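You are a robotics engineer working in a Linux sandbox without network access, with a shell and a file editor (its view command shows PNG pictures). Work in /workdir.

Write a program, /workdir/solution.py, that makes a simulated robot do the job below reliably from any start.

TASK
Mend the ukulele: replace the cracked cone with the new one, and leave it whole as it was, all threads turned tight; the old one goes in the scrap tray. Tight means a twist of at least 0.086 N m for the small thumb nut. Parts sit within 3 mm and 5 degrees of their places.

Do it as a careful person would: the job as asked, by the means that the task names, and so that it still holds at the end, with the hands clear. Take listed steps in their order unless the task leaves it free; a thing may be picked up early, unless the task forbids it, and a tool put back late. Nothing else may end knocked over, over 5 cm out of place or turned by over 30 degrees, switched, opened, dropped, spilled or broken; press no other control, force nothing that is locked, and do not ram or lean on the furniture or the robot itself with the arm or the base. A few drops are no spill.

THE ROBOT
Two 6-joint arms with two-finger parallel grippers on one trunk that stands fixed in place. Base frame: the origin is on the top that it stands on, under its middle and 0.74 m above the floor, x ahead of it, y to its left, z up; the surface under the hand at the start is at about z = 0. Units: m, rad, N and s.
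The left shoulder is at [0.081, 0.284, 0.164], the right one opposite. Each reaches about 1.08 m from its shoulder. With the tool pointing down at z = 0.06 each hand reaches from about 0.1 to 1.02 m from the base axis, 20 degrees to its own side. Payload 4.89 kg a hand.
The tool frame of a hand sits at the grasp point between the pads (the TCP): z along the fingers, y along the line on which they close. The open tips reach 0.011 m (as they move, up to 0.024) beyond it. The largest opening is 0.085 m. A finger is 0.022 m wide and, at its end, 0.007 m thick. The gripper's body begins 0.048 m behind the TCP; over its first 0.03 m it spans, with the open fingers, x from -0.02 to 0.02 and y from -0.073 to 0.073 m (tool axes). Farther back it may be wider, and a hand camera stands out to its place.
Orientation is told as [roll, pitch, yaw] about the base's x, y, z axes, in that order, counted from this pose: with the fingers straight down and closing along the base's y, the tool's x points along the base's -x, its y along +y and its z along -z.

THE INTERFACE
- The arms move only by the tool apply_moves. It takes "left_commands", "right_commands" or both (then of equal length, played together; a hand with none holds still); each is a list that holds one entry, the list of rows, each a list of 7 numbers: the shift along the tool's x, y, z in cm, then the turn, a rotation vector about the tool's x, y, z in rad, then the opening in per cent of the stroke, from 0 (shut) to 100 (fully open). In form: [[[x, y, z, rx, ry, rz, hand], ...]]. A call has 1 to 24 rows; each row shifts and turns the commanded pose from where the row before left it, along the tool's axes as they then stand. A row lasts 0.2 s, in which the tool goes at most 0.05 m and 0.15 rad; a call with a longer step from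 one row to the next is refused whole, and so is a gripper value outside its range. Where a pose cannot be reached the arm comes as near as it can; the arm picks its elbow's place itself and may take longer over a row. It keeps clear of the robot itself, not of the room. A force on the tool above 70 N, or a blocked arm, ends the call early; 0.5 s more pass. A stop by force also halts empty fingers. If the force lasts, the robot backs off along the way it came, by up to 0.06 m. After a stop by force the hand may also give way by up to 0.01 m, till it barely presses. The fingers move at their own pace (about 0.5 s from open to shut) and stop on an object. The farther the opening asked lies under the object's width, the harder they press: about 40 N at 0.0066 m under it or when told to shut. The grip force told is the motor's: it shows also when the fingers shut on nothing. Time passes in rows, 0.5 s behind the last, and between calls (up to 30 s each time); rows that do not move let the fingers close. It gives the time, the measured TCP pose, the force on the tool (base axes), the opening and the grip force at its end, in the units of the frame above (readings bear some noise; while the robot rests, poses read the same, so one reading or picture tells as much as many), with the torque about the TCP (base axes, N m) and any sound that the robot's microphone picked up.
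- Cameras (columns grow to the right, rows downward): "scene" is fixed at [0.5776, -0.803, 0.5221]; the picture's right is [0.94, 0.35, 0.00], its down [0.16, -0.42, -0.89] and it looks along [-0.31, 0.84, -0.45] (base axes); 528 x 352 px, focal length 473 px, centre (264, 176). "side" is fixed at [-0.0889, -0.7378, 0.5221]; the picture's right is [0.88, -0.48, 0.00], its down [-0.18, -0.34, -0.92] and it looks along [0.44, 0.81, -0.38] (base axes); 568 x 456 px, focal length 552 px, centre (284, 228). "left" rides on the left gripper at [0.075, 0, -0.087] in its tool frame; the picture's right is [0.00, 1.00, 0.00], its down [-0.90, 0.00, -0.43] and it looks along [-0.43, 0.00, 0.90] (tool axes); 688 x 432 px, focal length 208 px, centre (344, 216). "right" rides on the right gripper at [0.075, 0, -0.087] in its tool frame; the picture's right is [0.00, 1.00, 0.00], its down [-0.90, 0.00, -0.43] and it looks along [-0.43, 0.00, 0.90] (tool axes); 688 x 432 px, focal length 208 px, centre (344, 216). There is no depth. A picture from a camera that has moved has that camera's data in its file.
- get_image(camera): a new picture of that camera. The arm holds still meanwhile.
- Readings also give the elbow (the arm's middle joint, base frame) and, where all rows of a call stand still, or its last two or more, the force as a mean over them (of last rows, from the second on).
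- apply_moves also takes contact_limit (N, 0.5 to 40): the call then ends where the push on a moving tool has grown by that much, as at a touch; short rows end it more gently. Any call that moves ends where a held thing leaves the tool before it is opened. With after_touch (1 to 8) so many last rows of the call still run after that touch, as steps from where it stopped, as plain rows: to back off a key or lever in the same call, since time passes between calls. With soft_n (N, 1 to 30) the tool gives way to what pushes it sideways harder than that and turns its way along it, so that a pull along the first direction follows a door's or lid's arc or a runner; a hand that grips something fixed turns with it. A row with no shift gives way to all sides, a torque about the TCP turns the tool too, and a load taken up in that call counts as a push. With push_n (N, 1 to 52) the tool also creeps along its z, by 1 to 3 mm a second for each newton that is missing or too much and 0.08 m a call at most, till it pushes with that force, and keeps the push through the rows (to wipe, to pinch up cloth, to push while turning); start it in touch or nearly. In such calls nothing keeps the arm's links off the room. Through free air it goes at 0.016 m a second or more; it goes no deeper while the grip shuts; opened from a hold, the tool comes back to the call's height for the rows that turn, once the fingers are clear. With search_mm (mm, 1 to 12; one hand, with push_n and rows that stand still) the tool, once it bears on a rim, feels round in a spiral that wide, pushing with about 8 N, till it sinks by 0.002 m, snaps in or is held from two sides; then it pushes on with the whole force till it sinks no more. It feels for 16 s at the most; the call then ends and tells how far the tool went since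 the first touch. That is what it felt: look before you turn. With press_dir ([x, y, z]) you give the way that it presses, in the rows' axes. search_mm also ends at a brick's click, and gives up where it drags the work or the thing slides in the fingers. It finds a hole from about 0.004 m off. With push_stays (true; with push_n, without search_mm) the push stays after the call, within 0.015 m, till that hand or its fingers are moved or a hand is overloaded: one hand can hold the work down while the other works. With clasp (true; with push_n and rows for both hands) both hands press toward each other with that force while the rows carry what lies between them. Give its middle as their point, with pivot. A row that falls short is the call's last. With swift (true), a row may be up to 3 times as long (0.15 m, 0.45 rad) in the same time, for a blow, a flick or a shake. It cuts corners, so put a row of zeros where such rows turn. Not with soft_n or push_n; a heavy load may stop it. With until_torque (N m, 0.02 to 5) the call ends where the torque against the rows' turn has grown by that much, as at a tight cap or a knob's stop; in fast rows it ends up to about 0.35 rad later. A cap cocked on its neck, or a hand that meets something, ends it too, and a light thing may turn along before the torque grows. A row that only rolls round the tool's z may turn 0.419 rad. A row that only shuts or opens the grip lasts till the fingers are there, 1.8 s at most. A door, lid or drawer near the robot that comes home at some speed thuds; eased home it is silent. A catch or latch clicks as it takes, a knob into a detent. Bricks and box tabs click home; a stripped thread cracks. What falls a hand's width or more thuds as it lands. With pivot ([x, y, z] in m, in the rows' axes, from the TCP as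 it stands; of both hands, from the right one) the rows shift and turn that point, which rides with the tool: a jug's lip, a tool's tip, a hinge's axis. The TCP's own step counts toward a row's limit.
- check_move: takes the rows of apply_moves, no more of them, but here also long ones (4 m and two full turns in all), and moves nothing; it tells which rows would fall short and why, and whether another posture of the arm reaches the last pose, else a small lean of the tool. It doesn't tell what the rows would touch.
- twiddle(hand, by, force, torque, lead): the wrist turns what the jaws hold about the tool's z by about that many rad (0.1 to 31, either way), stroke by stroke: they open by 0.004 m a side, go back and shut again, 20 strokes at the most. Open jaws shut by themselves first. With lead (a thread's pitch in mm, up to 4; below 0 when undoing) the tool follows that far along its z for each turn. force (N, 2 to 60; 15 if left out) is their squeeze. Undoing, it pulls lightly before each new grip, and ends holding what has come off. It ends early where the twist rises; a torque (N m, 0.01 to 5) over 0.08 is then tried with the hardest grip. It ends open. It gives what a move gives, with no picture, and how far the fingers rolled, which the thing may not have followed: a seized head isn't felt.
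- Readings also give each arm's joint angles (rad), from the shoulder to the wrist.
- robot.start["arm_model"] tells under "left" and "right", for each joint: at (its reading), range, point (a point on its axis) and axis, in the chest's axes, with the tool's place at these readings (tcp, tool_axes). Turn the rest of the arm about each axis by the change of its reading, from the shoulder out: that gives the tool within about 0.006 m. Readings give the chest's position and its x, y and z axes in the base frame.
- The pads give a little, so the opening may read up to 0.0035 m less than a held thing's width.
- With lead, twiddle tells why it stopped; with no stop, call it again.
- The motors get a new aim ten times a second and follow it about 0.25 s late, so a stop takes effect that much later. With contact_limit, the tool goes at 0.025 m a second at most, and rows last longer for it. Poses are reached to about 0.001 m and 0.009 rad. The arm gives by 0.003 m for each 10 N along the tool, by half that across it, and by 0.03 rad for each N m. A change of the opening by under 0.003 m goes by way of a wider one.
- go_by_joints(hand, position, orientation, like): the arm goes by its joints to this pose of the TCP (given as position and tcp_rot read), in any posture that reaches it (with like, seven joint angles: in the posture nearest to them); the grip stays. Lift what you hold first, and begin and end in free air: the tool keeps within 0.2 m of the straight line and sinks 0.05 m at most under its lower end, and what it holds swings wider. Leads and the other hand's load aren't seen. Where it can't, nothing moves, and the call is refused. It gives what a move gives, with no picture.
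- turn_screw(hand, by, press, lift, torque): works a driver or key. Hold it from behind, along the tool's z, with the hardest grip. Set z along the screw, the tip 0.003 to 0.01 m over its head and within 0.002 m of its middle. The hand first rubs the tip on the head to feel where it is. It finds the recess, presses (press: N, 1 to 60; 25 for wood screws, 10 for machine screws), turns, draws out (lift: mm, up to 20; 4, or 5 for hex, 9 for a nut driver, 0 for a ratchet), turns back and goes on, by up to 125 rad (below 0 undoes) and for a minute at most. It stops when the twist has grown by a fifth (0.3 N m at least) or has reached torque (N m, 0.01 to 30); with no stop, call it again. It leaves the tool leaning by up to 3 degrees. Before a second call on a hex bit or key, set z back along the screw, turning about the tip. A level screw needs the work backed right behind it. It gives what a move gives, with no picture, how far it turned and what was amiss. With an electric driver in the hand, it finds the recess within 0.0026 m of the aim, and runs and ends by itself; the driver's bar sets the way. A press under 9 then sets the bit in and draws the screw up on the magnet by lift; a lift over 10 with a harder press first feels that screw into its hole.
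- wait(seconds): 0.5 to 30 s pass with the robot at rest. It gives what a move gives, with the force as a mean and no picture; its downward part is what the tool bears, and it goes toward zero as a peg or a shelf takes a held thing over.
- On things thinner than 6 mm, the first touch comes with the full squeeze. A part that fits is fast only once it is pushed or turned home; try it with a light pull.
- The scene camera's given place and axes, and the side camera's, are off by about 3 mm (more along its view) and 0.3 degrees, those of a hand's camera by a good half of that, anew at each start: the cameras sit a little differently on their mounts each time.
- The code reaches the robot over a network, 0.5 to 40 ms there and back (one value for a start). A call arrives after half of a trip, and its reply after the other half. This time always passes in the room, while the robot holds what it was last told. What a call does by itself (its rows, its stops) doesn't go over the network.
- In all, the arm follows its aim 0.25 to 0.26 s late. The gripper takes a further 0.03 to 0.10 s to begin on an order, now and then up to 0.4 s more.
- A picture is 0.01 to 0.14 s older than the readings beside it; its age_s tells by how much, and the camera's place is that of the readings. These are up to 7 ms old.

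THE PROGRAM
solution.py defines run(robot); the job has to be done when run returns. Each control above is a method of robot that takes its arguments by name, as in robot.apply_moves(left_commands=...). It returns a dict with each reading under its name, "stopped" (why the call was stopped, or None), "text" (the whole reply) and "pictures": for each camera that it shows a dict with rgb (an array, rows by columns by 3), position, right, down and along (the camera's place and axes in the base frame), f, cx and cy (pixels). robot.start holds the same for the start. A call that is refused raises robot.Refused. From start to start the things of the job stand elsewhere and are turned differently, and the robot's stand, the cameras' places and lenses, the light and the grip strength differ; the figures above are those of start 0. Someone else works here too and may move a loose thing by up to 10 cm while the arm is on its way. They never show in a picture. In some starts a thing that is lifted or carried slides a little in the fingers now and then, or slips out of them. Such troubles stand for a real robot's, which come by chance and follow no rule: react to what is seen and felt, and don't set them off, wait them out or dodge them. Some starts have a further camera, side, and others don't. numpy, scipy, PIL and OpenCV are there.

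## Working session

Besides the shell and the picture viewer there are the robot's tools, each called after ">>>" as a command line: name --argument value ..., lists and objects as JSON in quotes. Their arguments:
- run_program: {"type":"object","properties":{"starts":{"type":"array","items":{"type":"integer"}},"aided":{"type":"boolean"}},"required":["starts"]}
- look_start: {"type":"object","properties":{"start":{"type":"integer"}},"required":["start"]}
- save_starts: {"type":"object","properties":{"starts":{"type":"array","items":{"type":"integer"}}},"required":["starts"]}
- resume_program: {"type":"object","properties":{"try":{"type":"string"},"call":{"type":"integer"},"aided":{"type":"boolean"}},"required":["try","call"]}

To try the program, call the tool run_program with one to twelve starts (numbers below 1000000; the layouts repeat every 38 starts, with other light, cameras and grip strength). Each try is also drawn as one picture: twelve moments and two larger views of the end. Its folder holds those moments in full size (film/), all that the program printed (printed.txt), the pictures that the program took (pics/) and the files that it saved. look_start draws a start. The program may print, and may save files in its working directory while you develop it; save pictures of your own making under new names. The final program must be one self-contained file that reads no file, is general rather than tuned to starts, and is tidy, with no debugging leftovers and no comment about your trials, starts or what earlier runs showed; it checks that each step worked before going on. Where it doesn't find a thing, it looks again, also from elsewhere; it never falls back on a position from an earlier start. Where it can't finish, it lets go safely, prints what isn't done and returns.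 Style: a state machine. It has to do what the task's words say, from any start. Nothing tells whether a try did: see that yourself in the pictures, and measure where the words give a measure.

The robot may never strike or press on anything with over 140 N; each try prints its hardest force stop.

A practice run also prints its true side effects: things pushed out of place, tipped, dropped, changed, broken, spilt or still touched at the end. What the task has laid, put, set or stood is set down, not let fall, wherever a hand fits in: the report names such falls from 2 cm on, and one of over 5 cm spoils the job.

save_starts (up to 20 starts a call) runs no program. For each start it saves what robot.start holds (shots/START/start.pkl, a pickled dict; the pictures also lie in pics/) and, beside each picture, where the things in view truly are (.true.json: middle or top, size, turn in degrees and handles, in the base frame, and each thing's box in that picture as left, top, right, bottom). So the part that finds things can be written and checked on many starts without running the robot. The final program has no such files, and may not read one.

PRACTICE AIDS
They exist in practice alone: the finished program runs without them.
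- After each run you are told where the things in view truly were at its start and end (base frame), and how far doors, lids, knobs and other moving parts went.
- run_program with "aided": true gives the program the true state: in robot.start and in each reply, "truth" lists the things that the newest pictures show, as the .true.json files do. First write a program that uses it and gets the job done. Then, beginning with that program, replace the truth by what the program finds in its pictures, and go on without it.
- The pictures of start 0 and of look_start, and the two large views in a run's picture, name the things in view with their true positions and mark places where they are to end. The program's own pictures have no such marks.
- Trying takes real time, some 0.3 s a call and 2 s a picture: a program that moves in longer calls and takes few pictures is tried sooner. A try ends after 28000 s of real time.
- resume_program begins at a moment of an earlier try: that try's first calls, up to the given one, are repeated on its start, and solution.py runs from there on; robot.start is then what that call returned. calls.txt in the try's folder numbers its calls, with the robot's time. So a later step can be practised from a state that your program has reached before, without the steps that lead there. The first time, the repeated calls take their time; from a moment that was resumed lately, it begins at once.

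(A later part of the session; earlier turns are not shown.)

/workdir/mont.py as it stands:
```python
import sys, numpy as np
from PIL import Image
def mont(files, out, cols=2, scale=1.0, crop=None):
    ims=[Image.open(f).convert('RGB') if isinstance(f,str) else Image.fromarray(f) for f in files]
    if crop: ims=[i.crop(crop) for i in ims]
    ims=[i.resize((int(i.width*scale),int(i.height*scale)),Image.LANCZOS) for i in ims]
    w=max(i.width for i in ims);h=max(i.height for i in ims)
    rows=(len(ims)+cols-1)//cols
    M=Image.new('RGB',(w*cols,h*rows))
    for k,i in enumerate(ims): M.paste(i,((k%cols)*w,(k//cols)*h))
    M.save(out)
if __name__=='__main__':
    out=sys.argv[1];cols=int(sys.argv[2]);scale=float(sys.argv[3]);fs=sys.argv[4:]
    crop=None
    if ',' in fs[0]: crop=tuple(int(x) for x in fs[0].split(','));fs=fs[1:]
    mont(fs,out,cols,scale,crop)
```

View /tmp/a.png

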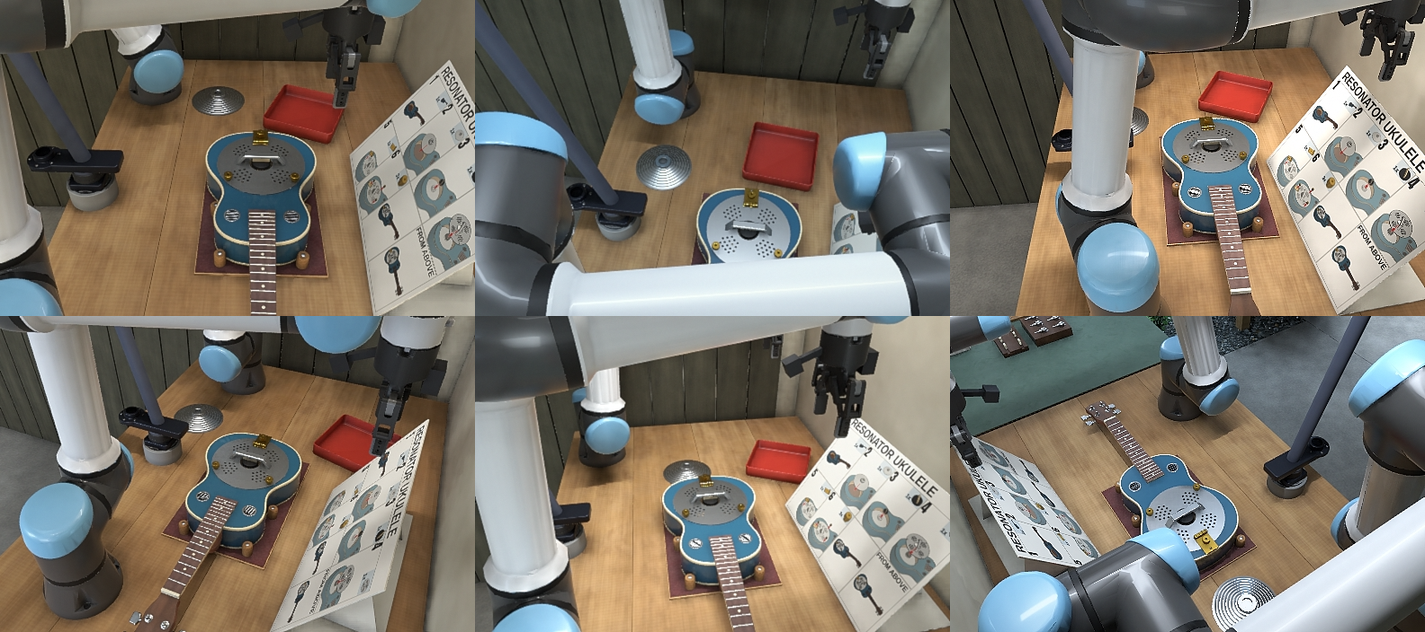

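View /tmp/b.png

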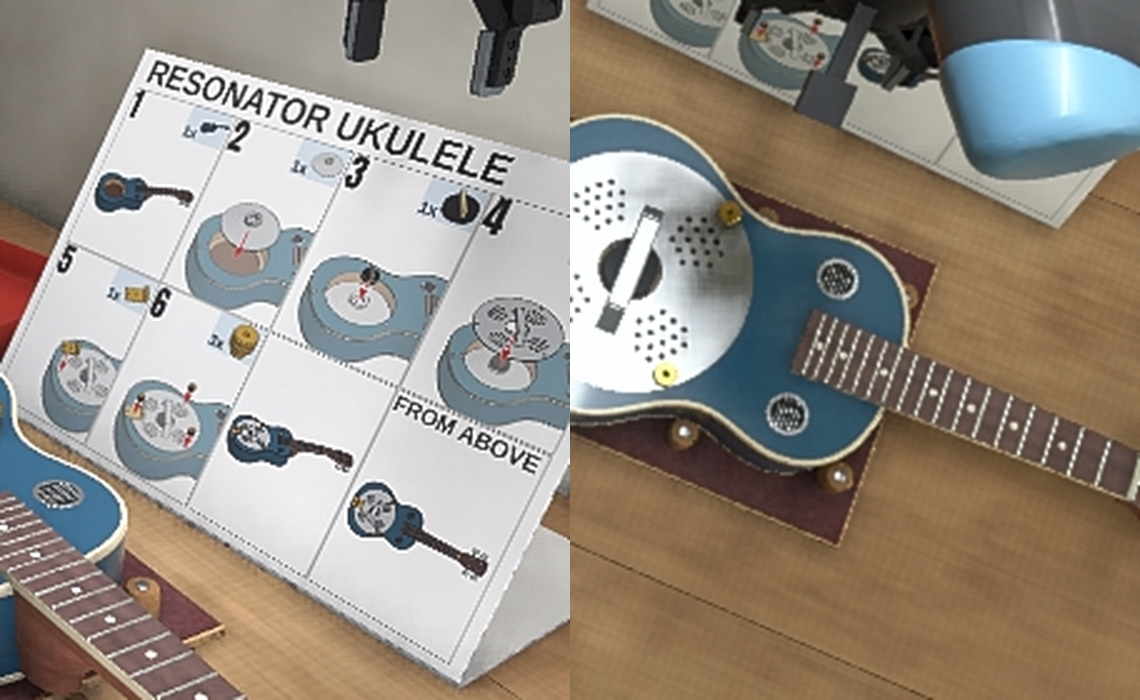

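```bash
cd /workdir; mkdir -p dev; cat > dev/base.py <<'E'
import math, pickle, time
import numpy as np, cv2
from scipy.spatial.transform import Rotation as Rot
R0=np.diag([-1.,1.,-1.])
def rot(yaw=0.,pitch=0.,roll=0.):
    return Rot.from_euler('xyz',[roll,pitch,yaw]).as_matrix()@R0
class Arm:
    def __init__(s,robot,side):
        s.r=robot;s.side=side;s.last=robot.start;s.open=None;s.sync(robot.start)
        s.open=min(100.,s.gap/0.085*100)
        s.cp,s.cR=s.p.copy(),s.R.copy()
    def sync(s,rep):
        s.last=rep
        s.p=np.array(rep[s.side+'_position'],float)
        e=rep[s.side+'_tcp_rot'];s.R=rot(e[2],e[1],e[0]);s.e=e
        s.F=np.array(rep[s.side+'_wrist_force']);s.T=np.array(rep[s.side+'_wrist_torque'])
        s.gap=rep[s.side+'_finger_gap'];s.gf=rep[s.side+'_grip_force'];s.q=rep[s.side+'_joint angles']
        return rep
    def show(s,tag=''):
        print(f"[{s.last['clock']:.1f}] {tag} {s.side} p={s.p.round(4).tolist()} e={s.e} F={s.F.tolist()} T={s.T.tolist()} gap={s.gap} gf={s.gf} q={s.q} stop={s.last['stopped']}")
    def rows(s,p,R,step=0.04,turn=0.14,opening=None,p0=None,Rs=None):
        p0=s.p if p0 is None else p0; Rs=s.R if Rs is None else Rs
        d=np.asarray(p)-p0; rv=Rot.from_matrix(Rs.T@R).as_rotvec()
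        n=max(1,math.ceil(np.linalg.norm(d)/step),math.ceil(np.linalg.norm(rv)/turn))
        out=[];Rc=Rs
        for i in range(n):
            out.append([*(Rc.T@d/n*100),*(rv/n),s.open if opening is None else opening])
            Rc=Rc@Rot.from_rotvec(rv/n).as_matrix()
        return [[float(x) for x in r] for r in out]
    def play(s,rows,**k):
        for i in range(0,len(rows),24):
            rep=s.sync(s.r.apply_moves(**{s.side+'_commands':[rows[i:i+24]]},**k))
            if rep['stopped']: break
        return rep
    def go(s,p,R=None,step=0.04,opening=None,**k):
        if opening is not None: s.open=opening
        return s.play(s.rows(p,s.R if R is None else R,step),**k)
    def grip(s,opening,n=1):
        s.open=opening
        return s.play([[0,0,0,0,0,0,opening]]*n)
    def pic(s):
        rep=s.r.get_image(camera=s.side); return rep['pictures'][s.side]
def truth(rep,name):
    return [t for t in rep['truth'] if t['name']==name and 'centre' in t]
E
cat > dev/e1.py <<'E'
def run(robot):
    L=Arm(robot,'left');Rr=Arm(robot,'right')
    print(type(robot.start['truth']))
    c=np.array([0.307,-0.02,0.086])
    Rr.go([0.5,-0.35,0.40],rot(0));Rr.show()
    print(Rr.last['text']); print(Rr.last.keys(), Rr.last['pictures'].keys())
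    L.go([0.4,0.2,0.32],rot(0));L.show()
    L.go([0.38,-0.02,0.25],rot(0,0.44));L.show()
    rep=robot.get_image(camera='left');print(rep['text'],rep.keys())
    L.go([0.33,-0.02,0.15],rot(0,0.44));L.show();L.pic()
    L.go([0.30,0.064,0.125],rot(0,0.));L.show();L.pic()
    L.go([0.307,-0.02,0.125],rot(0,0.));L.show();L.pic()
    L.go([0.307,-0.02,0.125],rot(-math.pi/2,0.));L.show();L.pic()
    L.go([0.307,0.064,0.115],rot(-math.pi/2,0.));L.show();L.pic()
    L.go([0.307,0.11,0.115],rot(-math.pi/2,-0.5));L.show();L.pic()
    L.go([0.307,0.11,0.15],rot(0));L.show()
    L.go([0.253,0.242,0.15],rot(0));L.show();L.pic()
    L.go([0.253,0.242,0.06],rot(0));L.show();L.pic()
    L.go([0.253,0.242,0.3],rot(0));L.show()
    L.go([0.42,-0.02,0.22],rot(0,-0.6));L.show();L.pic()
    L.go([0.42,-0.2,0.22],rot(0,-0.6));L.show();L.pic()
E
cat dev/base.py dev/e1.py > solution.py
```

```text
(no output)
```

>>> run_program --starts '[0]' --aided true

```text
start 0: the program ran to its end; ended at 25 s after 26 calls; force stops 0; side effects: none; picture: runs/003_start0/film.png
truly, at the start (base frame, m): new cone middle [0.253, 0.242, 0.014], turned 71.0 degrees; biscuit bridge middle [0.307, -0.02, 0.077], turned -90.0 degrees; cover plate middle [0.307, -0.02, 0.086], turned -90.0 degrees; tailpiece middle [0.307, 0.064, 0.081], turned -90.0 degrees; small thumb nut middle [0.307, 0.064, 0.086], turned -90.0 degrees; small thumb nut middle [0.373, -0.072, 0.083], turned -90.0 degrees; small thumb nut middle [0.241, -0.072, 0.083], turned -90.0 degrees; cracked cone middle [0.307, -0.02, 0.059], turned -90.0 degrees; scrap tray top [0.551, 0.222, 0.004], turned -78.0 degrees; leaflet middle [0.583, -0.13, 0.133], turned -84.0 degrees; scrap tray middle [0.551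, 0.222, 0.018], turned -78.0 degrees; resonator ukulele middle [0.307, -0.218, 0.047], turned -90.0 degrees
truly, at the end (base frame, m): new cone middle [0.253, 0.242, 0.014], turned 71.0 degrees; biscuit bridge middle [0.307, -0.02, 0.077], turned -90.0 degrees; cover plate middle [0.307, -0.02, 0.086], turned -90.0 degrees; tailpiece middle [0.307, 0.064, 0.081], turned -90.0 degrees; small thumb nut middle [0.307, 0.064, 0.086], turned -90.0 degrees; small thumb nut middle [0.373, -0.072, 0.083], turned -90.0 degrees; small thumb nut middle [0.241, -0.072, 0.083], turned -90.0 degrees; cracked cone middle [0.307, -0.02, 0.059], turned -90.0 degrees; scrap tray top [0.551, 0.222, 0.004], turned -78.0 degrees; resonator ukulele middle [0.307, -0.218, 0.047], turned -90.0 degrees; leaflet middle [0.583, -0.13, 0.133], turned -84.0 degrees
, 1.864, 1.609, 1.576, 0.241] stop=None
[4.9]  left p=[0.3755, -0.0193, 0.2507] e=[-0.002, 0.443, -0.007] F=[0.6, 0.8, 1.2] T=[0.01, -0.03, 0.02] gap=0.0853 gf=0.1 q=[0.586, 0.269, 0.0, 1.475, 1.367, 1.332, 0.534] stop=None
taken dict_keys(['stopped', 'text', 'taken', 'truth', 'pictures'])
[6.1]  left p=[0.333, -0.0193, 0.1492] e=[0.0, 0.442, 0.004] F=[-0.1, 0.0, 1.1] T=[0.04, 0.0, -0.01] gap=0.0853 gf=0.0 q=[0.628, 0.274, 0.0, 1.744, 1.655, 1.316, 0.585] stop=None
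[7.5]  left p=[0.2996, 0.0646, 0.1262] e=[-0.005, -0.003, 0.006] F=[0.1, -1.1, -0.1] T=[-0.04, -0.02, -0.01] gap=0.0853 gf=0.1 q=[0.658, -0.044, 0.0, 2.213, 2.175, 1.569, 0.665] stop=None
[8.7]  left p=[0.3073, -0.0221, 0.1251] e=[0.003, -0.003, -0.005] F=[-0.2, -0.6, -0.6] T=[-0.01, 0.0, 0.01] gap=0.0853 gf=0.0 q=[0.796, 0.147, 0.0, 2.011, 2.159, 1.574, 0.791] stop=None
[11.7]  left p=[0.307, -0.0199, 0.1259] e=[0.0, -0.002, -1.571] F=[-0.2, 0.3, 0.4] T=[-0.02, 0.01, -0.03] gap=0.0853 gf=0.0 q=[0.789, 0.141, 0.0, 2.016, 2.159, 1.569, -0.782] stop=None
[12.8]  left p=[0.3083, 0.0634, 0.1164] e=[-0.005, -0.003, -1.569] F=[0.6, 0.0, -0.8] T=[0.0, -0.01, -0.01] gap=0.0853 gf=0.0 q=[0.646, -0.009, 0.0, 2.208, 2.197, 1.566, -0.923] stop=None
[14.3]  left p=[0.3061, 0.11, 0.116] e=[0.002, -0.497, -1.571] F=[-0.2, -0.2, 0.5] T=[-0.02, 0.0, -0.03] gap=0.0853 gf=0.0 q=[0.229, -0.265, 0.0, 2.553, 2.412, 1.089, -1.312] stop=None
[17.3]  left p=[0.3068, 0.1104, 0.1483] e=[0.007, -0.002, -0.006] F=[-0.3, -0.9, -0.2] T=[-0.01, 0.0, 0.02] gap=0.0853 gf=0.1 q=[0.557, -0.159, 0.0, 2.244, 2.084, 1.578, 0.552] stop=None
[18.7]  left p=[0.2536, 0.2416, 0.1467] e=[-0.012, 0.003, 0.005] F=[0.2, 0.1, 0.4] T=[0.01, 0.06, -0.03] gap=0.0853 gf=0.0 q=[0.195, -0.625, 0.0, 2.506, 1.881, 1.557, 0.201] stop=None
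[19.9]  left p=[0.2533, 0.2435, 0.063] e=[0.007, 0.004, 0.004] F=[0.8, 0.6, 0.6] T=[0.01, 0.0, 0.01] gap=0.0853 gf=0.0 q=[0.209, -0.438, 0.0, 2.679, 2.236, 1.578, 0.213] stop=None
[21.7]  left p=[0.2515, 0.2389, 0.3] e=[0.0, -0.006, -0.005] F=[0.1, -0.5, -0.4] T=[-0.02, 0.03, 0.02] gap=0.0853 gf=0.1 q=[0.225, -0.668, 0.0, 2.128, 1.463, 1.571, 0.22] stop=None
[23.8]  left p=[0.4211, -0.0153, 0.218] e=[0.0, -0.594, 0.002] F=[-0.3, 0.4, 1.2] T=[-0.01, 0.01, -0.02] gap=0.0853 gf=0.0 q=[0.817, 0.117, 0.0, 2.016, 2.564, 1.991, 0.724] stop=None
[25.4]  left p=[0.4154, -0.2029, 0.222] e=[0.005, -0.604, -0.004] F=[-1.1, -0.4, -0.1] T=[0.02, 0.01, 0.0] gap=0.0853 gf=0.1 q=[1.03, 0.469, 0.0, 1.506, 2.314, 2.08, 0.939] stop=None
```

```bash
cd /workdir; ls runs/003_start0 runs/003_start0/pics; head -c 2500 runs/003_start0/printed.txt; cat runs/003_start0/calls.txt | head -40
```

```text
runs/003_start0:
calls.txt
film
film.png
pics
printed.txt
solution.py

runs/003_start0/pics:
000_left.json
000_left.png
000_right.json
000_right.png
000_scene.json
000_scene.png
000_side.json
000_side.png
004_left.json
004_left.png
007_left.json
007_left.png
009_left.json
009_left.png
011_left.json
011_left.png
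014_left.json
014_left.png
016_left.json
016_left.png
018_left.json
018_left.png
022_left.json
022_left.png
024_left.json
024_left.png
028_left.json
028_left.png
030_left.json
030_left.png
<class 'list'>
[1.6]  right p=[0.4985, -0.3489, 0.4001] e=[0.004, -0.003, 0.0] F=[-0.4, 0.5, -0.4] T=[0.0, -0.02, 0.02] gap=0.0854 gf=0.1 q=[-0.148, -0.154, 0.0, 1.576, 1.426, 1.566, -0.148] stop=None
clock: 1.6
left_position: [0.5137, 0.3547, 0.2959]
left_tcp_rot: [0.0, 0.0, 0.0]
left_wrist_force: [-0.8, 0.9, 0.0]
left_wrist_torque: [0.03, 0.01, 0.0]
left_finger_gap: 0.0853
left_grip_force: 0.1
left_joint angles: [-0.154, -0.119, 0.0, 1.813, 1.693, 1.571, -0.154]
left_elbow: [0.0127, 0.4072, 0.5853]
right_position: [0.4985, -0.3489, 0.4001]
right_tcp_rot: [0.004, -0.003, 0.0]
right_wrist_force: [-0.4, 0.5, -0.4]
right_wrist_torque: [0.0, -0.02, 0.02]
right_finger_gap: 0.0854
right_grip_force: 0.1
right_joint angles: [-0.148, -0.154, 0.0, 1.576, 1.426, 1.566, -0.148]
right_elbow: [-0.0043, -0.4007, 0.5845]
right joints allow a turn about the tool's z of: [3.142, -2.793]
chest position: [0.0, -0.0001, 0.1638]
chest axes: [[1.0, -0.0001, 0.0], [0.0001, 1.0, 0.0], [0.0, 0.0, 1.0]]
dict_keys(['stopped', 'text', 'clock', 'left_position', 'left_tcp_rot', 'left_wrist_force', 'left_wrist_torque', 'left_finger_gap', 'left_grip_force', 'left_joint angles', 'left_elbow', 'right_position', 'right_tcp_rot', 'right_wrist_force', 'right_wrist_torque', 'right_finger_gap', 'right_grip_force', 'right_joint angles', 'right_elbow', "right joints allow a turn about the tool's z of", 'chest position', 'chest axes', 'truth', 'pictures']) dict_keys([])
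[3.1]  left p=[0.4014, 0.1994, 0.3184] e=[0.004, -0.002, 0.0] F=[0.3, -0.8, -1.2] T=[0.0, 0.04, 0.01] gap=0.0853 gf=0.1 q=[0.241, -0.257, 0.0, 1.864, 1.609, 1.576, 0.241] stop=None
[4.9]  left p=[0.3755, -0.0193, 0.2507] e=[-0.002, 0.443, -0.007] F=[0.6, 0.8, 1.2] T=[0.01, -0.03, 0.02] gap=0.0853 gf=0.1 q=[0.586, 0.269, 0.0, 1.475, 1.367, 1.332, 0.534] stop=None
taken dict_keys(['stopped', 'text', 'taken', 'truth', 'pictures'])
[6.1]  left p=[0.333, -0.0193, 0.1492] e=[0.0, 0.442, 0.004] F=[-0.1, 0.0, 1.1] T=[0.04, 0.0, -0.01] gap=0.0853 gf=0.0 q=[0.628, 0.274, 0.0, 1.744, 1.655, 1.316, 0.585] stop=None
[7.5]  left p=[0.2996, 0.0646, 0.1262] e=[-0.005, -0.003, 0.006] F=[0.1, -1.1, -0.1] T=[-0.04, -0.02, -0.01] gap=0.0853 gf=0.1 q=[0.658, -0.044, 0.0, 2.213, 2.175, 1.569, 0.665] stop=None
[8.7]  left p=[0.3073, -0.0221, 0.1251] e=[0.003, -0.003, -0.005] F=[-0.2, -0.6, -0.6] T=[-0.01, 0.0, 0.01] gap=0.0853 gf=0.0 q=[0.796, 0.147, 0.0, 2.011, 2.159, 1.574, 0.791] stop=None
[11.7]  left p=[0.307, -0.0199, 0.1259] e=[0.0, -0.002, -1.5711 1.6 s apply_moves
2 3.1 s apply_moves
3 4.9 s apply_moves
4 4.9 s get_image
5 6.1 s apply_moves
6 6.1 s get_image
7 7.5 s apply_moves
8 7.5 s get_image
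9 8.7 s apply_moves
10 8.7 s get_image
11 11.7 s apply_moves
12 11.7 s get_image
13 12.8 s apply_moves
14 12.9 s get_image
15 14.3 s apply_moves
16 14.4 s get_image
17 17.3 s apply_moves
18 18.7 s apply_moves
19 18.7 s get_image
20 19.9 s apply_moves
21 19.9 s get_image
22 21.7 s apply_moves
23 23.8 s apply_moves
24 23.8 s get_image
25 25.4 s apply_moves
26 25.4 s get_image
```

```bash
cd /workdir; P=runs/003_start0/pics; python3 mont.py /tmp/a.png 2 1.2 $P/{004,007,009,011}_left.png;python3 mont.py /tmp/b.png 2 1.2 $P/{014,016,018,024}_left.png; python3 mont.py /tmp/c.png 2 1.2 $P/{022,028,030}_left.png
```

```text
(no output)
```

View /tmp/a.png

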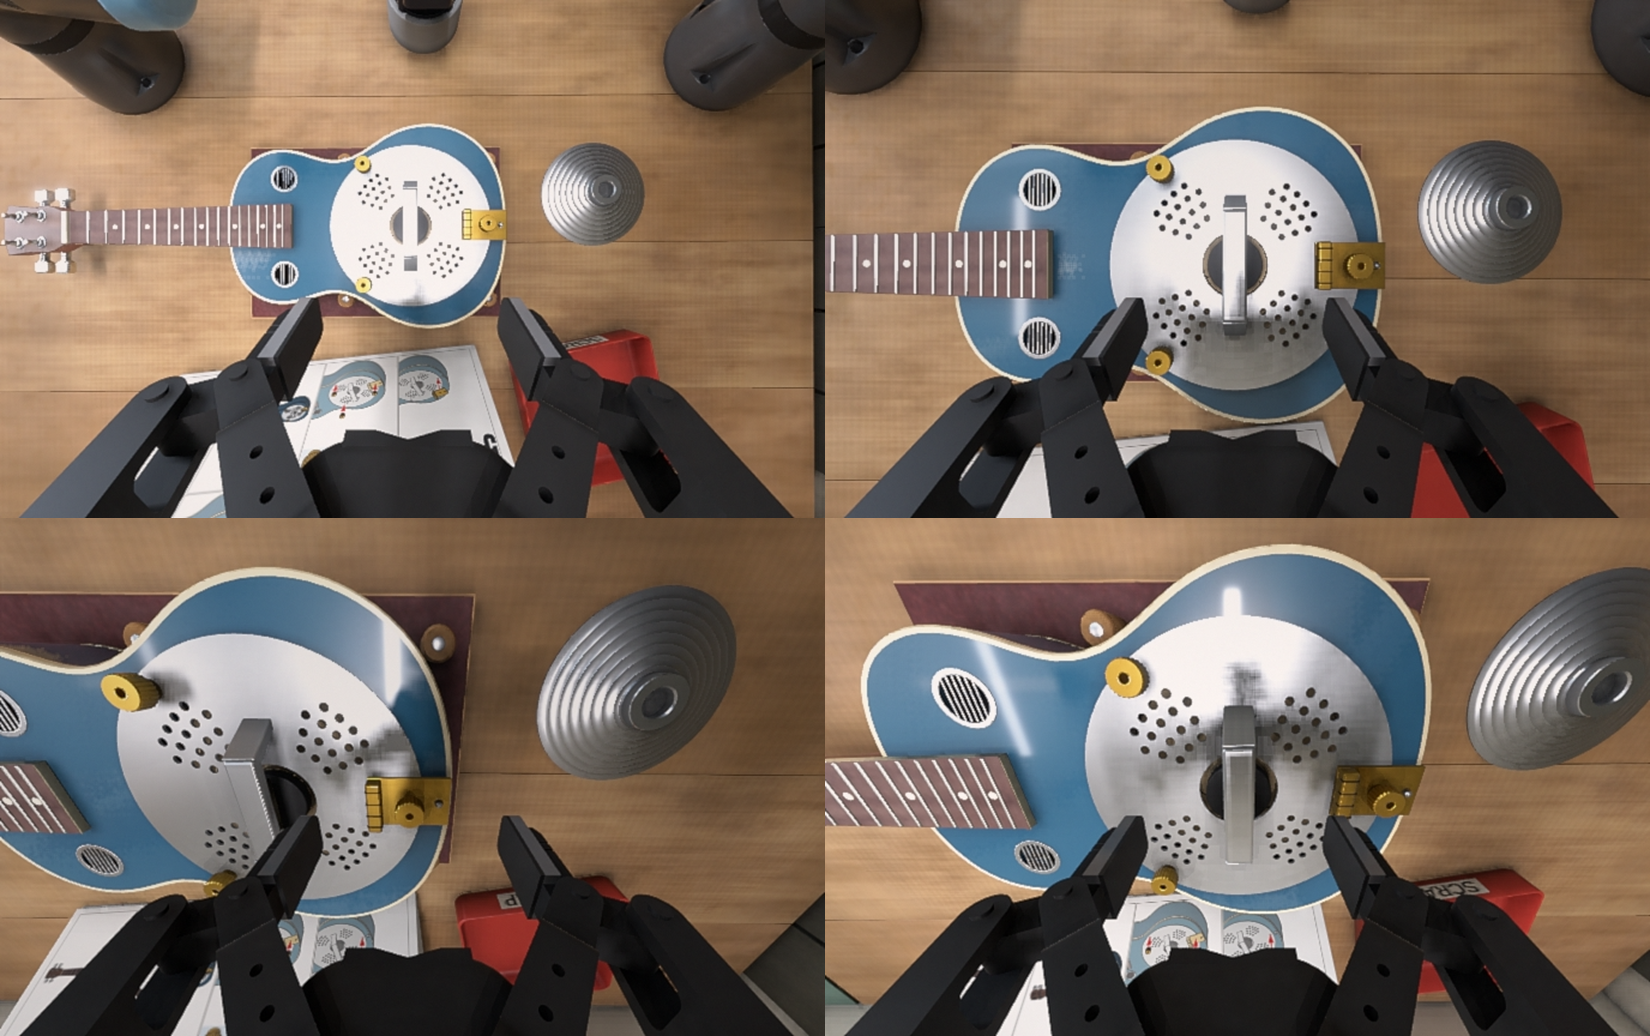

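View /tmp/b.png

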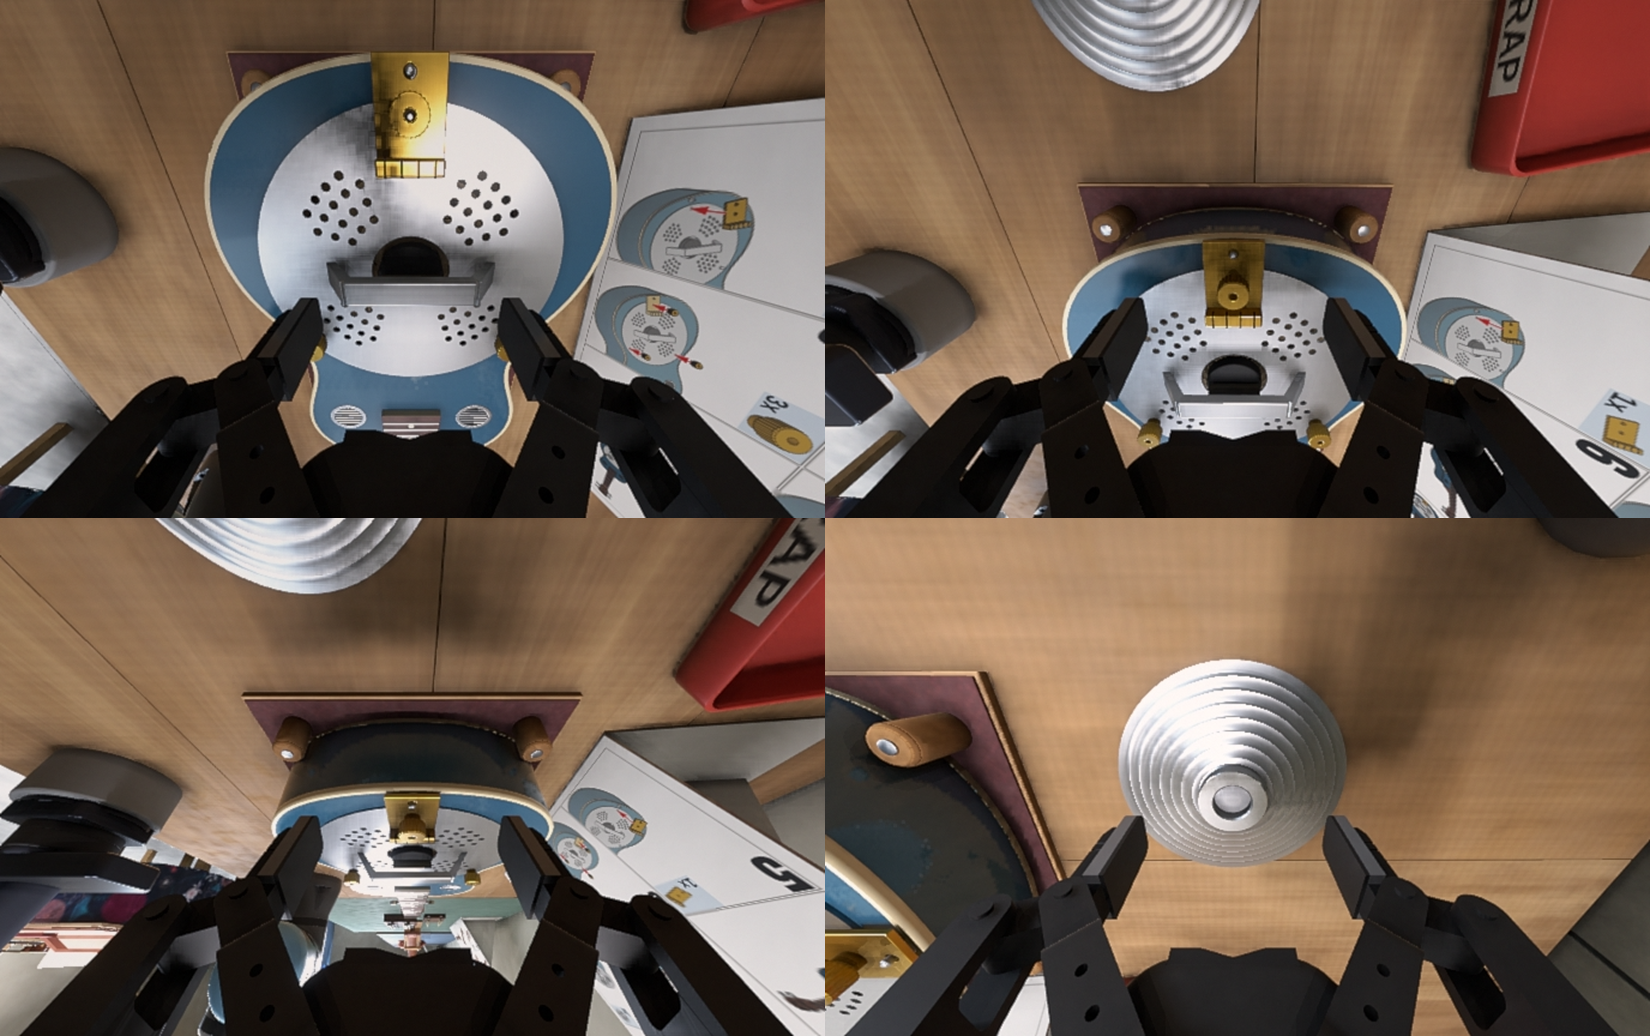

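View /tmp/c.png

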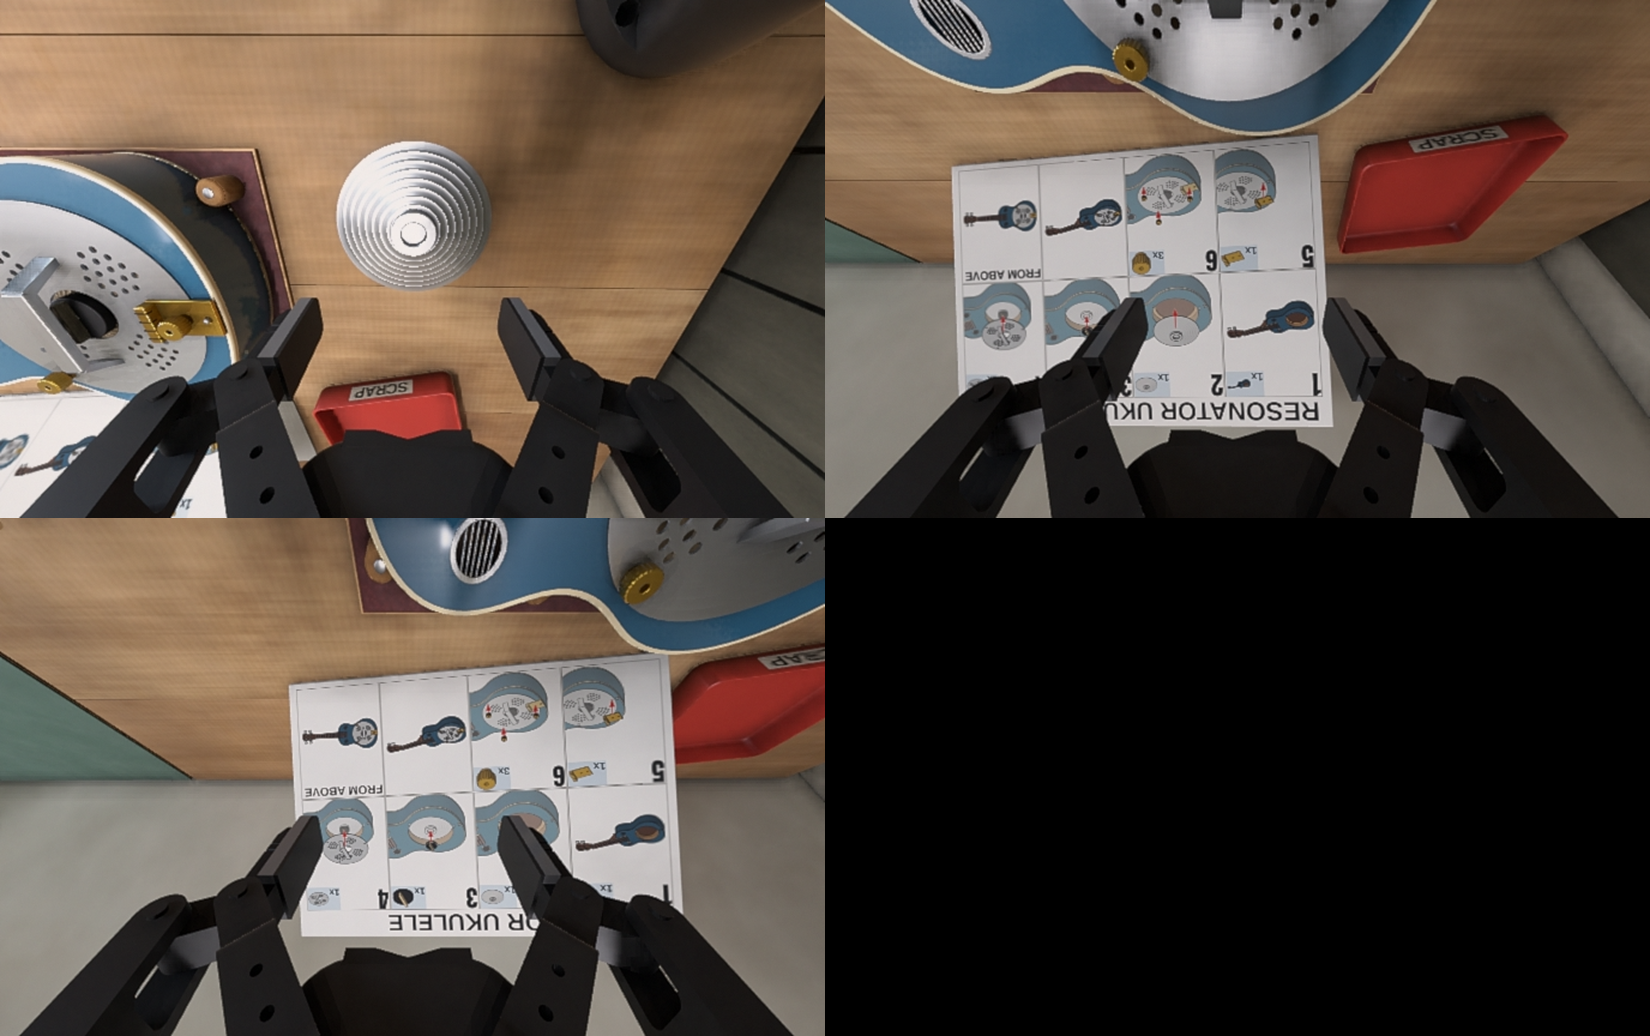

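```bash
cd /workdir; P=runs/003_start0/pics; cat > /tmp/z.py <<'E'
import sys; sys.path.insert(0,'/workdir')
from mont import mont
from PIL import Image
import numpy as np
P='runs/003_start0/pics/'
def c(n,x,y,w=130,h=110): return np.array(Image.open(P+n+'_left.png').convert('RGB').crop((x-w//2,y-h//2,x+w//2,y+h//2)))
mont([c('009',340,238),c('014',342,95),c('016',340,238),c('018',344,250),c('022',150,268),c('024',340,228),c('022',60,262),c('009',225,225),c('009',110,148)],'/tmp/a.png',3,4)
E
python3 /tmp/z.py
```

```text
(no output)
```

View /tmp/a.png

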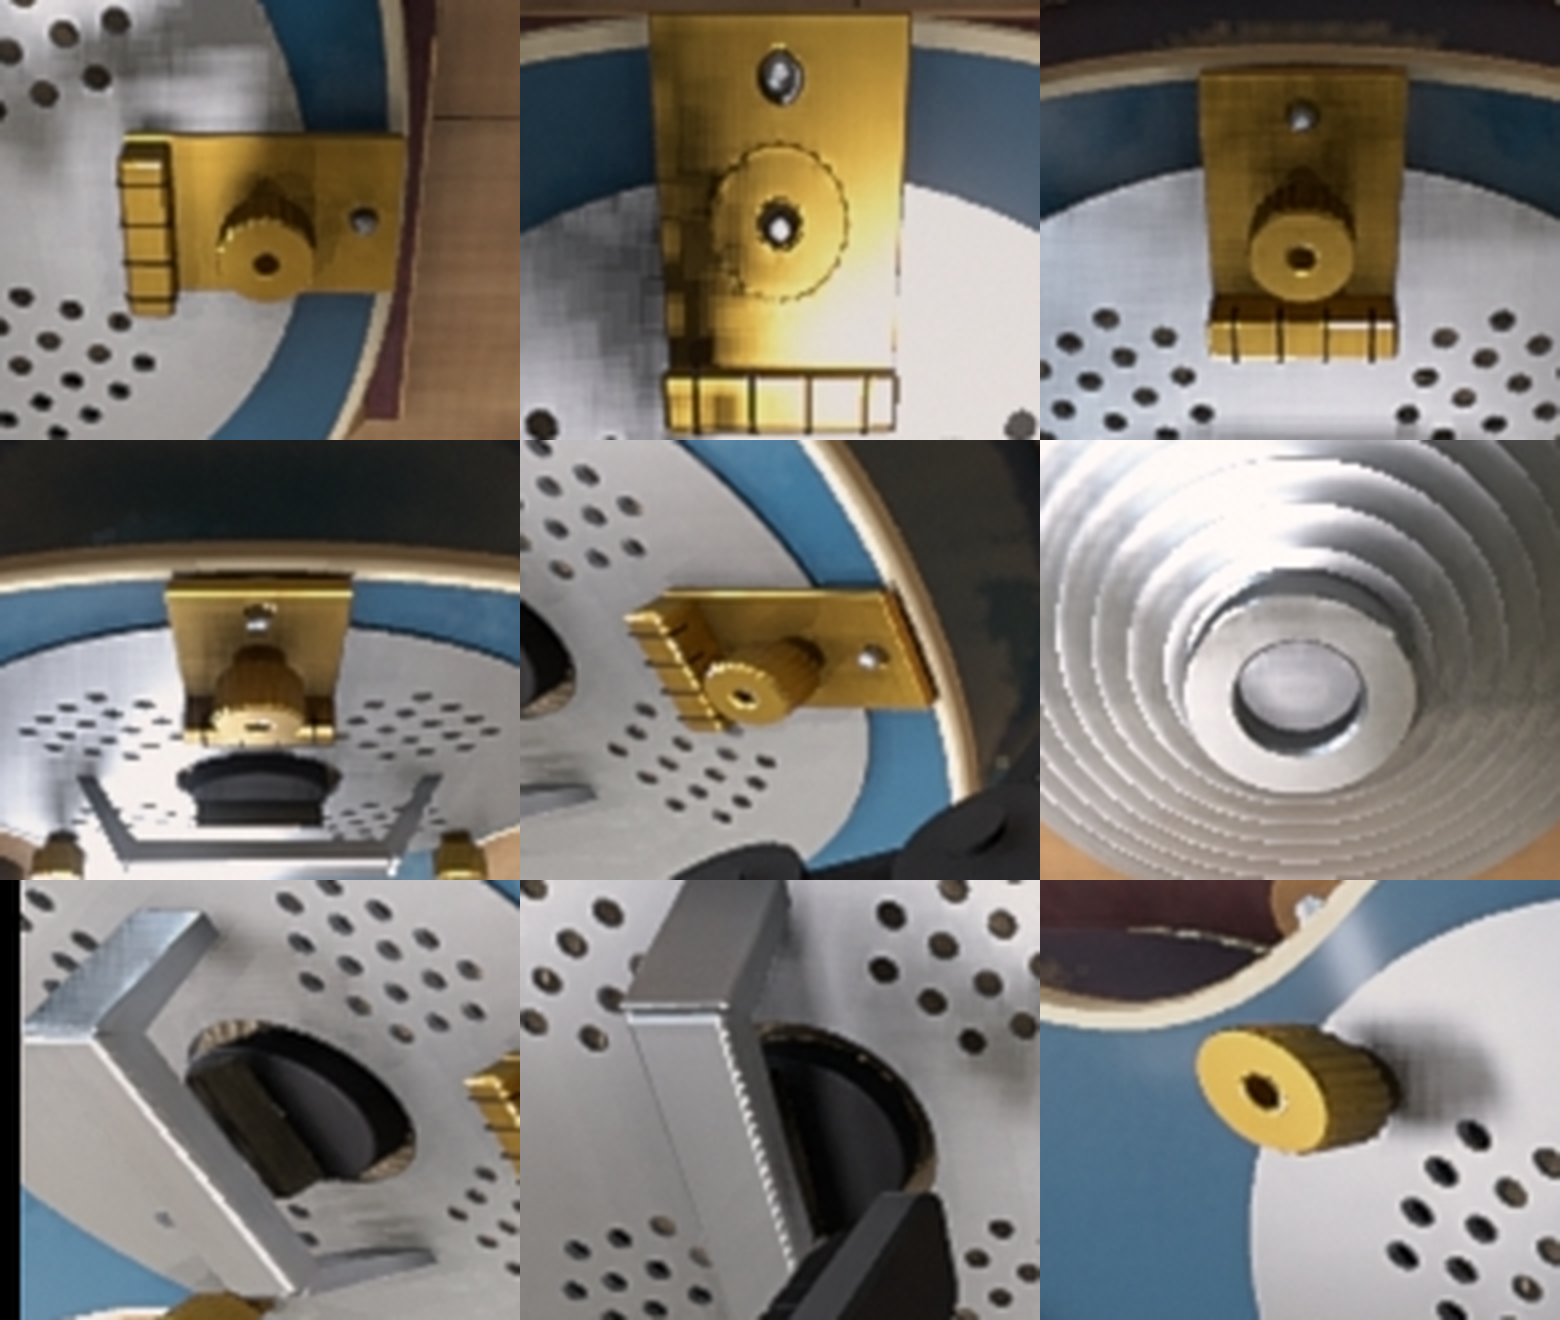

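```bash
cd /workdir; cat > dev/e2.py <<'E'
def run(robot):
    L=Arm(robot,'left');Rr=Arm(robot,'right')
    Rr.go([0.5,-0.35,0.40],rot(0));Rr.show()
    L.go([0.4,0.35,0.1],rot(0));L.show('go')
    L.sync(robot.wait(seconds=0.5));L.show('wait')
    L.sync(robot.wait(seconds=1));L.show('wait')
    L.grip(100);L.show('zero row')
    L.grip(100);L.show('zero row')
    for k in range(3):
        L.play([[1,0,0,0,0,0,100]]*2);L.show('x+2')
    L.sync(robot.wait(seconds=1));L.show('wait')
    for k in range(3):
        L.play([[-1,0,0,0,0,0,100]]*2+[[0,0,0,0,0,0,100]]*2);L.show('x-2')
    for k in range(5):
        L.play([[0,0.02,0,0,0,0,100]]);L.show('y+0.2mm')
    for k in range(3):
        L.go([0.4,0.35,0.1],rot(0));L.show('go')
    for o in (100,60,45,30,20,10,0):
        L.go([0.4,0.35,0.032],rot(0),opening=o);L.grip(o,2);L.show('pre')
        L.play([[0,0,0.1,0,0,0,o]]*24,contact_limit=3);L.show('touch')
        print(L.last['text'][:300]) if o==100 else 0
        L.sync(robot.wait(seconds=0.5));L.show('wait')
    L.go([0.4,0.35,0.2],rot(0),opening=40)
    L.go([0.241,-0.072,0.15],rot(0));L.go([0.241,-0.072,0.125],rot(0));L.show();L.pic()
    L.go([0.241,-0.072,0.103],rot(0));L.go([0.241,-0.072,0.103],rot(0));L.show();L.pic()
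    for k in range(4):
        rep=L.sync(robot.twiddle(hand='left',by=-25,lead=-0.7,force=30,torque=0.3));L.show('tw');print(rep['text']);L.pic()
        if L.gap<0.02: break
    L.open=10
    L.go(L.p+[0,0,0.03]);L.show();r=robot.get_image(camera='left');print(truth(r,'small thumb nut'))
E
cat dev/base.py dev/e2.py > solution.py
```

```text
(no output)
```

>>> run_program --starts '[0]' --aided true

```text
start 0: the program ran to its end; ended at 244 s after 64 calls; force stops 0; side effects: ru nut2 is still touched; picture: runs/004_start0/film.png
truly, at the start (base frame, m): new cone middle [0.253, 0.242, 0.014], turned 71.0 degrees; biscuit bridge middle [0.307, -0.02, 0.077], turned -90.0 degrees; cover plate middle [0.307, -0.02, 0.086], turned -90.0 degrees; tailpiece middle [0.307, 0.064, 0.081], turned -90.0 degrees; small thumb nut middle [0.307, 0.064, 0.086], turned -90.0 degrees; small thumb nut middle [0.373, -0.072, 0.083], turned -90.0 degrees; small thumb nut middle [0.241, -0.072, 0.083], turned -90.0 degrees; cracked cone middle [0.307, -0.02, 0.059], turned -90.0 degrees; scrap tray top [0.551, 0.222, 0.004], turned -78.0 degrees; leaflet middle [0.583, -0.13, 0.133], turned -84.0 degrees; scrap tray middle [0.551, 0.222, 0.018], turned -78.0 degrees; resonator ukulele middle [0.307, -0.218, 0.047], turned -90.0 degrees
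truly, at the end (base frame, m): new cone middle [0.253, 0.242, 0.014], turned 71.0 degrees; biscuit bridge middle [0.307, -0.019, 0.077], turned -90.0 degrees; cover plate middle [0.307, -0.019, 0.086], turned -90.0 degrees; tailpiece middle [0.307, 0.064, 0.081], turned -90.0 degrees; small thumb nut middle [0.307, 0.065, 0.086], turned -90.0 degrees; small thumb nut middle [0.373, -0.071, 0.083], turned -90.0 degrees; small thumb nut middle [0.242, -0.071, 0.122], turned 11.0 degrees; cracked cone middle [0.307, -0.019, 0.059], turned -90.0 degrees; scrap tray top [0.551, 0.222, 0.004], turned -78.0 degrees; resonator ukulele middle [0.306, -0.217, 0.047], turned -90.0 degrees; leaflet middle [0.583, -0.13, 0.133], turned -84.0 degrees; scrap tray middle [0.551, 0.222, 0.018], turned -78.0 degrees
05] stop=None
clock: 213.9
left_position: [0.2403, -0.0705, 0.1064]
left_tcp_rot: [-0.009, 0.005, 1.742]
left_wrist_force: [-0.4, 0.8, 0.0]
left_mean force: [-0.04, 0.18, 0.1]
left_wrist_torque: [0.02, 0.02, 0.01]
left_finger_gap: 0.0276
left_grip_force: 0.1
left_joint angles: [0.962, 0.208, 0.0, 1.997, 2.213, 1.576, 2.705]
left_elbow: [0.1053, 0.3437, 0.578]
right_position: [0.4989, -0.3487, 0.3998]
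right_tcp_rot: [0.0, 0.0, 0.0]
right_wrist_force: [-0.7, -0.3, 0.5]
right_mean force: [-0.31, -0.17, 0.03]
right_wrist_torque: [-0.02, 0.01, 0.02]
right_finger_gap: 0.0854
right_grip_force: 0.1
right_joint angles: [-0.145, -0.15, 0.0, 1.574, 1.422, 1.571, -0.145]
right_elbow: [-0.0012, -0.4046, 0.5863]
chest position: [0.0, -0.0001, 0.1638]
chest axes: [[1.0, 0.0, 0.0], [0.0, 1.0, 0.0], [0.0, 0.0, 1.0]]
fingers rolled: -15.708
strokes: 6
[242.9] tw left p=[0.24, -0.0701, 0.111] e=[-0.013, 0.005, 1.74] F=[-0.2, 0.3, 0.0] T=[-0.02, 0.0, 0.0] gap=0.0181 gf=40.0 q=[0.963, 0.199, 0.0, 1.993, 2.203, 1.58, 2.704] stop=it has come off its thread and is still held
clock: 242.9
left_position: [0.24, -0.0701, 0.111]
left_tcp_rot: [-0.013, 0.005, 1.74]
left_wrist_force: [-0.2, 0.3, 0.0]
left_wrist_torque: [-0.02, 0.0, 0.0]
left_finger_gap: 0.0181
left_grip_force: 40.0
left_joint angles: [0.963, 0.199, 0.0, 1.993, 2.203, 1.58, 2.704]
left_elbow: [0.0993, 0.3484, 0.5807]
right_position: [0.4989, -0.3487, 0.3998]
right_tcp_rot: [0.0, 0.0, 0.0]
right_wrist_force: [0.3, 0.9, 1.0]
right_wrist_torque: [-0.01, -0.01, 0.0]
right_finger_gap: 0.0854
right_grip_force: 0.1
right_joint angles: [-0.145, -0.15, 0.0, 1.574, 1.422, 1.571, -0.145]
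right_elbow: [-0.0012, -0.4046, 0.5863]
chest position: [0.0, -0.0001, 0.1638]
chest axes: [[1.0, 0.0, 0.0], [0.0, 1.0, 0.0], [0.0, 0.0, 1.0]]
fingers rolled: -6.283
strokes: 3
stopped: it has come off its thread and is still held
[243.7]  left p=[0.2419, -0.0703, 0.1415] e=[-0.01, 0.005, 1.739] F=[-1.0, 0.1, -0.3] T=[-0.01, 0.02, -0.03] gap=0.0181 gf=39.8 q=[0.96, 0.159, 0.0, 1.951, 2.119, 1.58, 2.7] stop=None
[{'name': 'small thumb nut', 'centre': [0.307, 0.065, 0.086], 'size': [0.018, 0.018, 0.015], 'yaw': -90.0, 'tilt': 0, 'foot_top_z': [0.078, 0.093]}, {'name': 'small thumb nut', 'centre': [0.373, -0.071, 0.083], 'size': [0.018, 0.018, 0.015], 'yaw': -90.0, 'tilt': 0, 'foot_top_z': [0.075, 0.09]}, {'name': 'small thumb nut', 'centre': [0.242, -0.071, 0.122], 'size': [0.018, 0.018, 0.015], 'yaw': 11.0, 'tilt': 1, 'foot_top_z': [0.114, 0.13]}]
```

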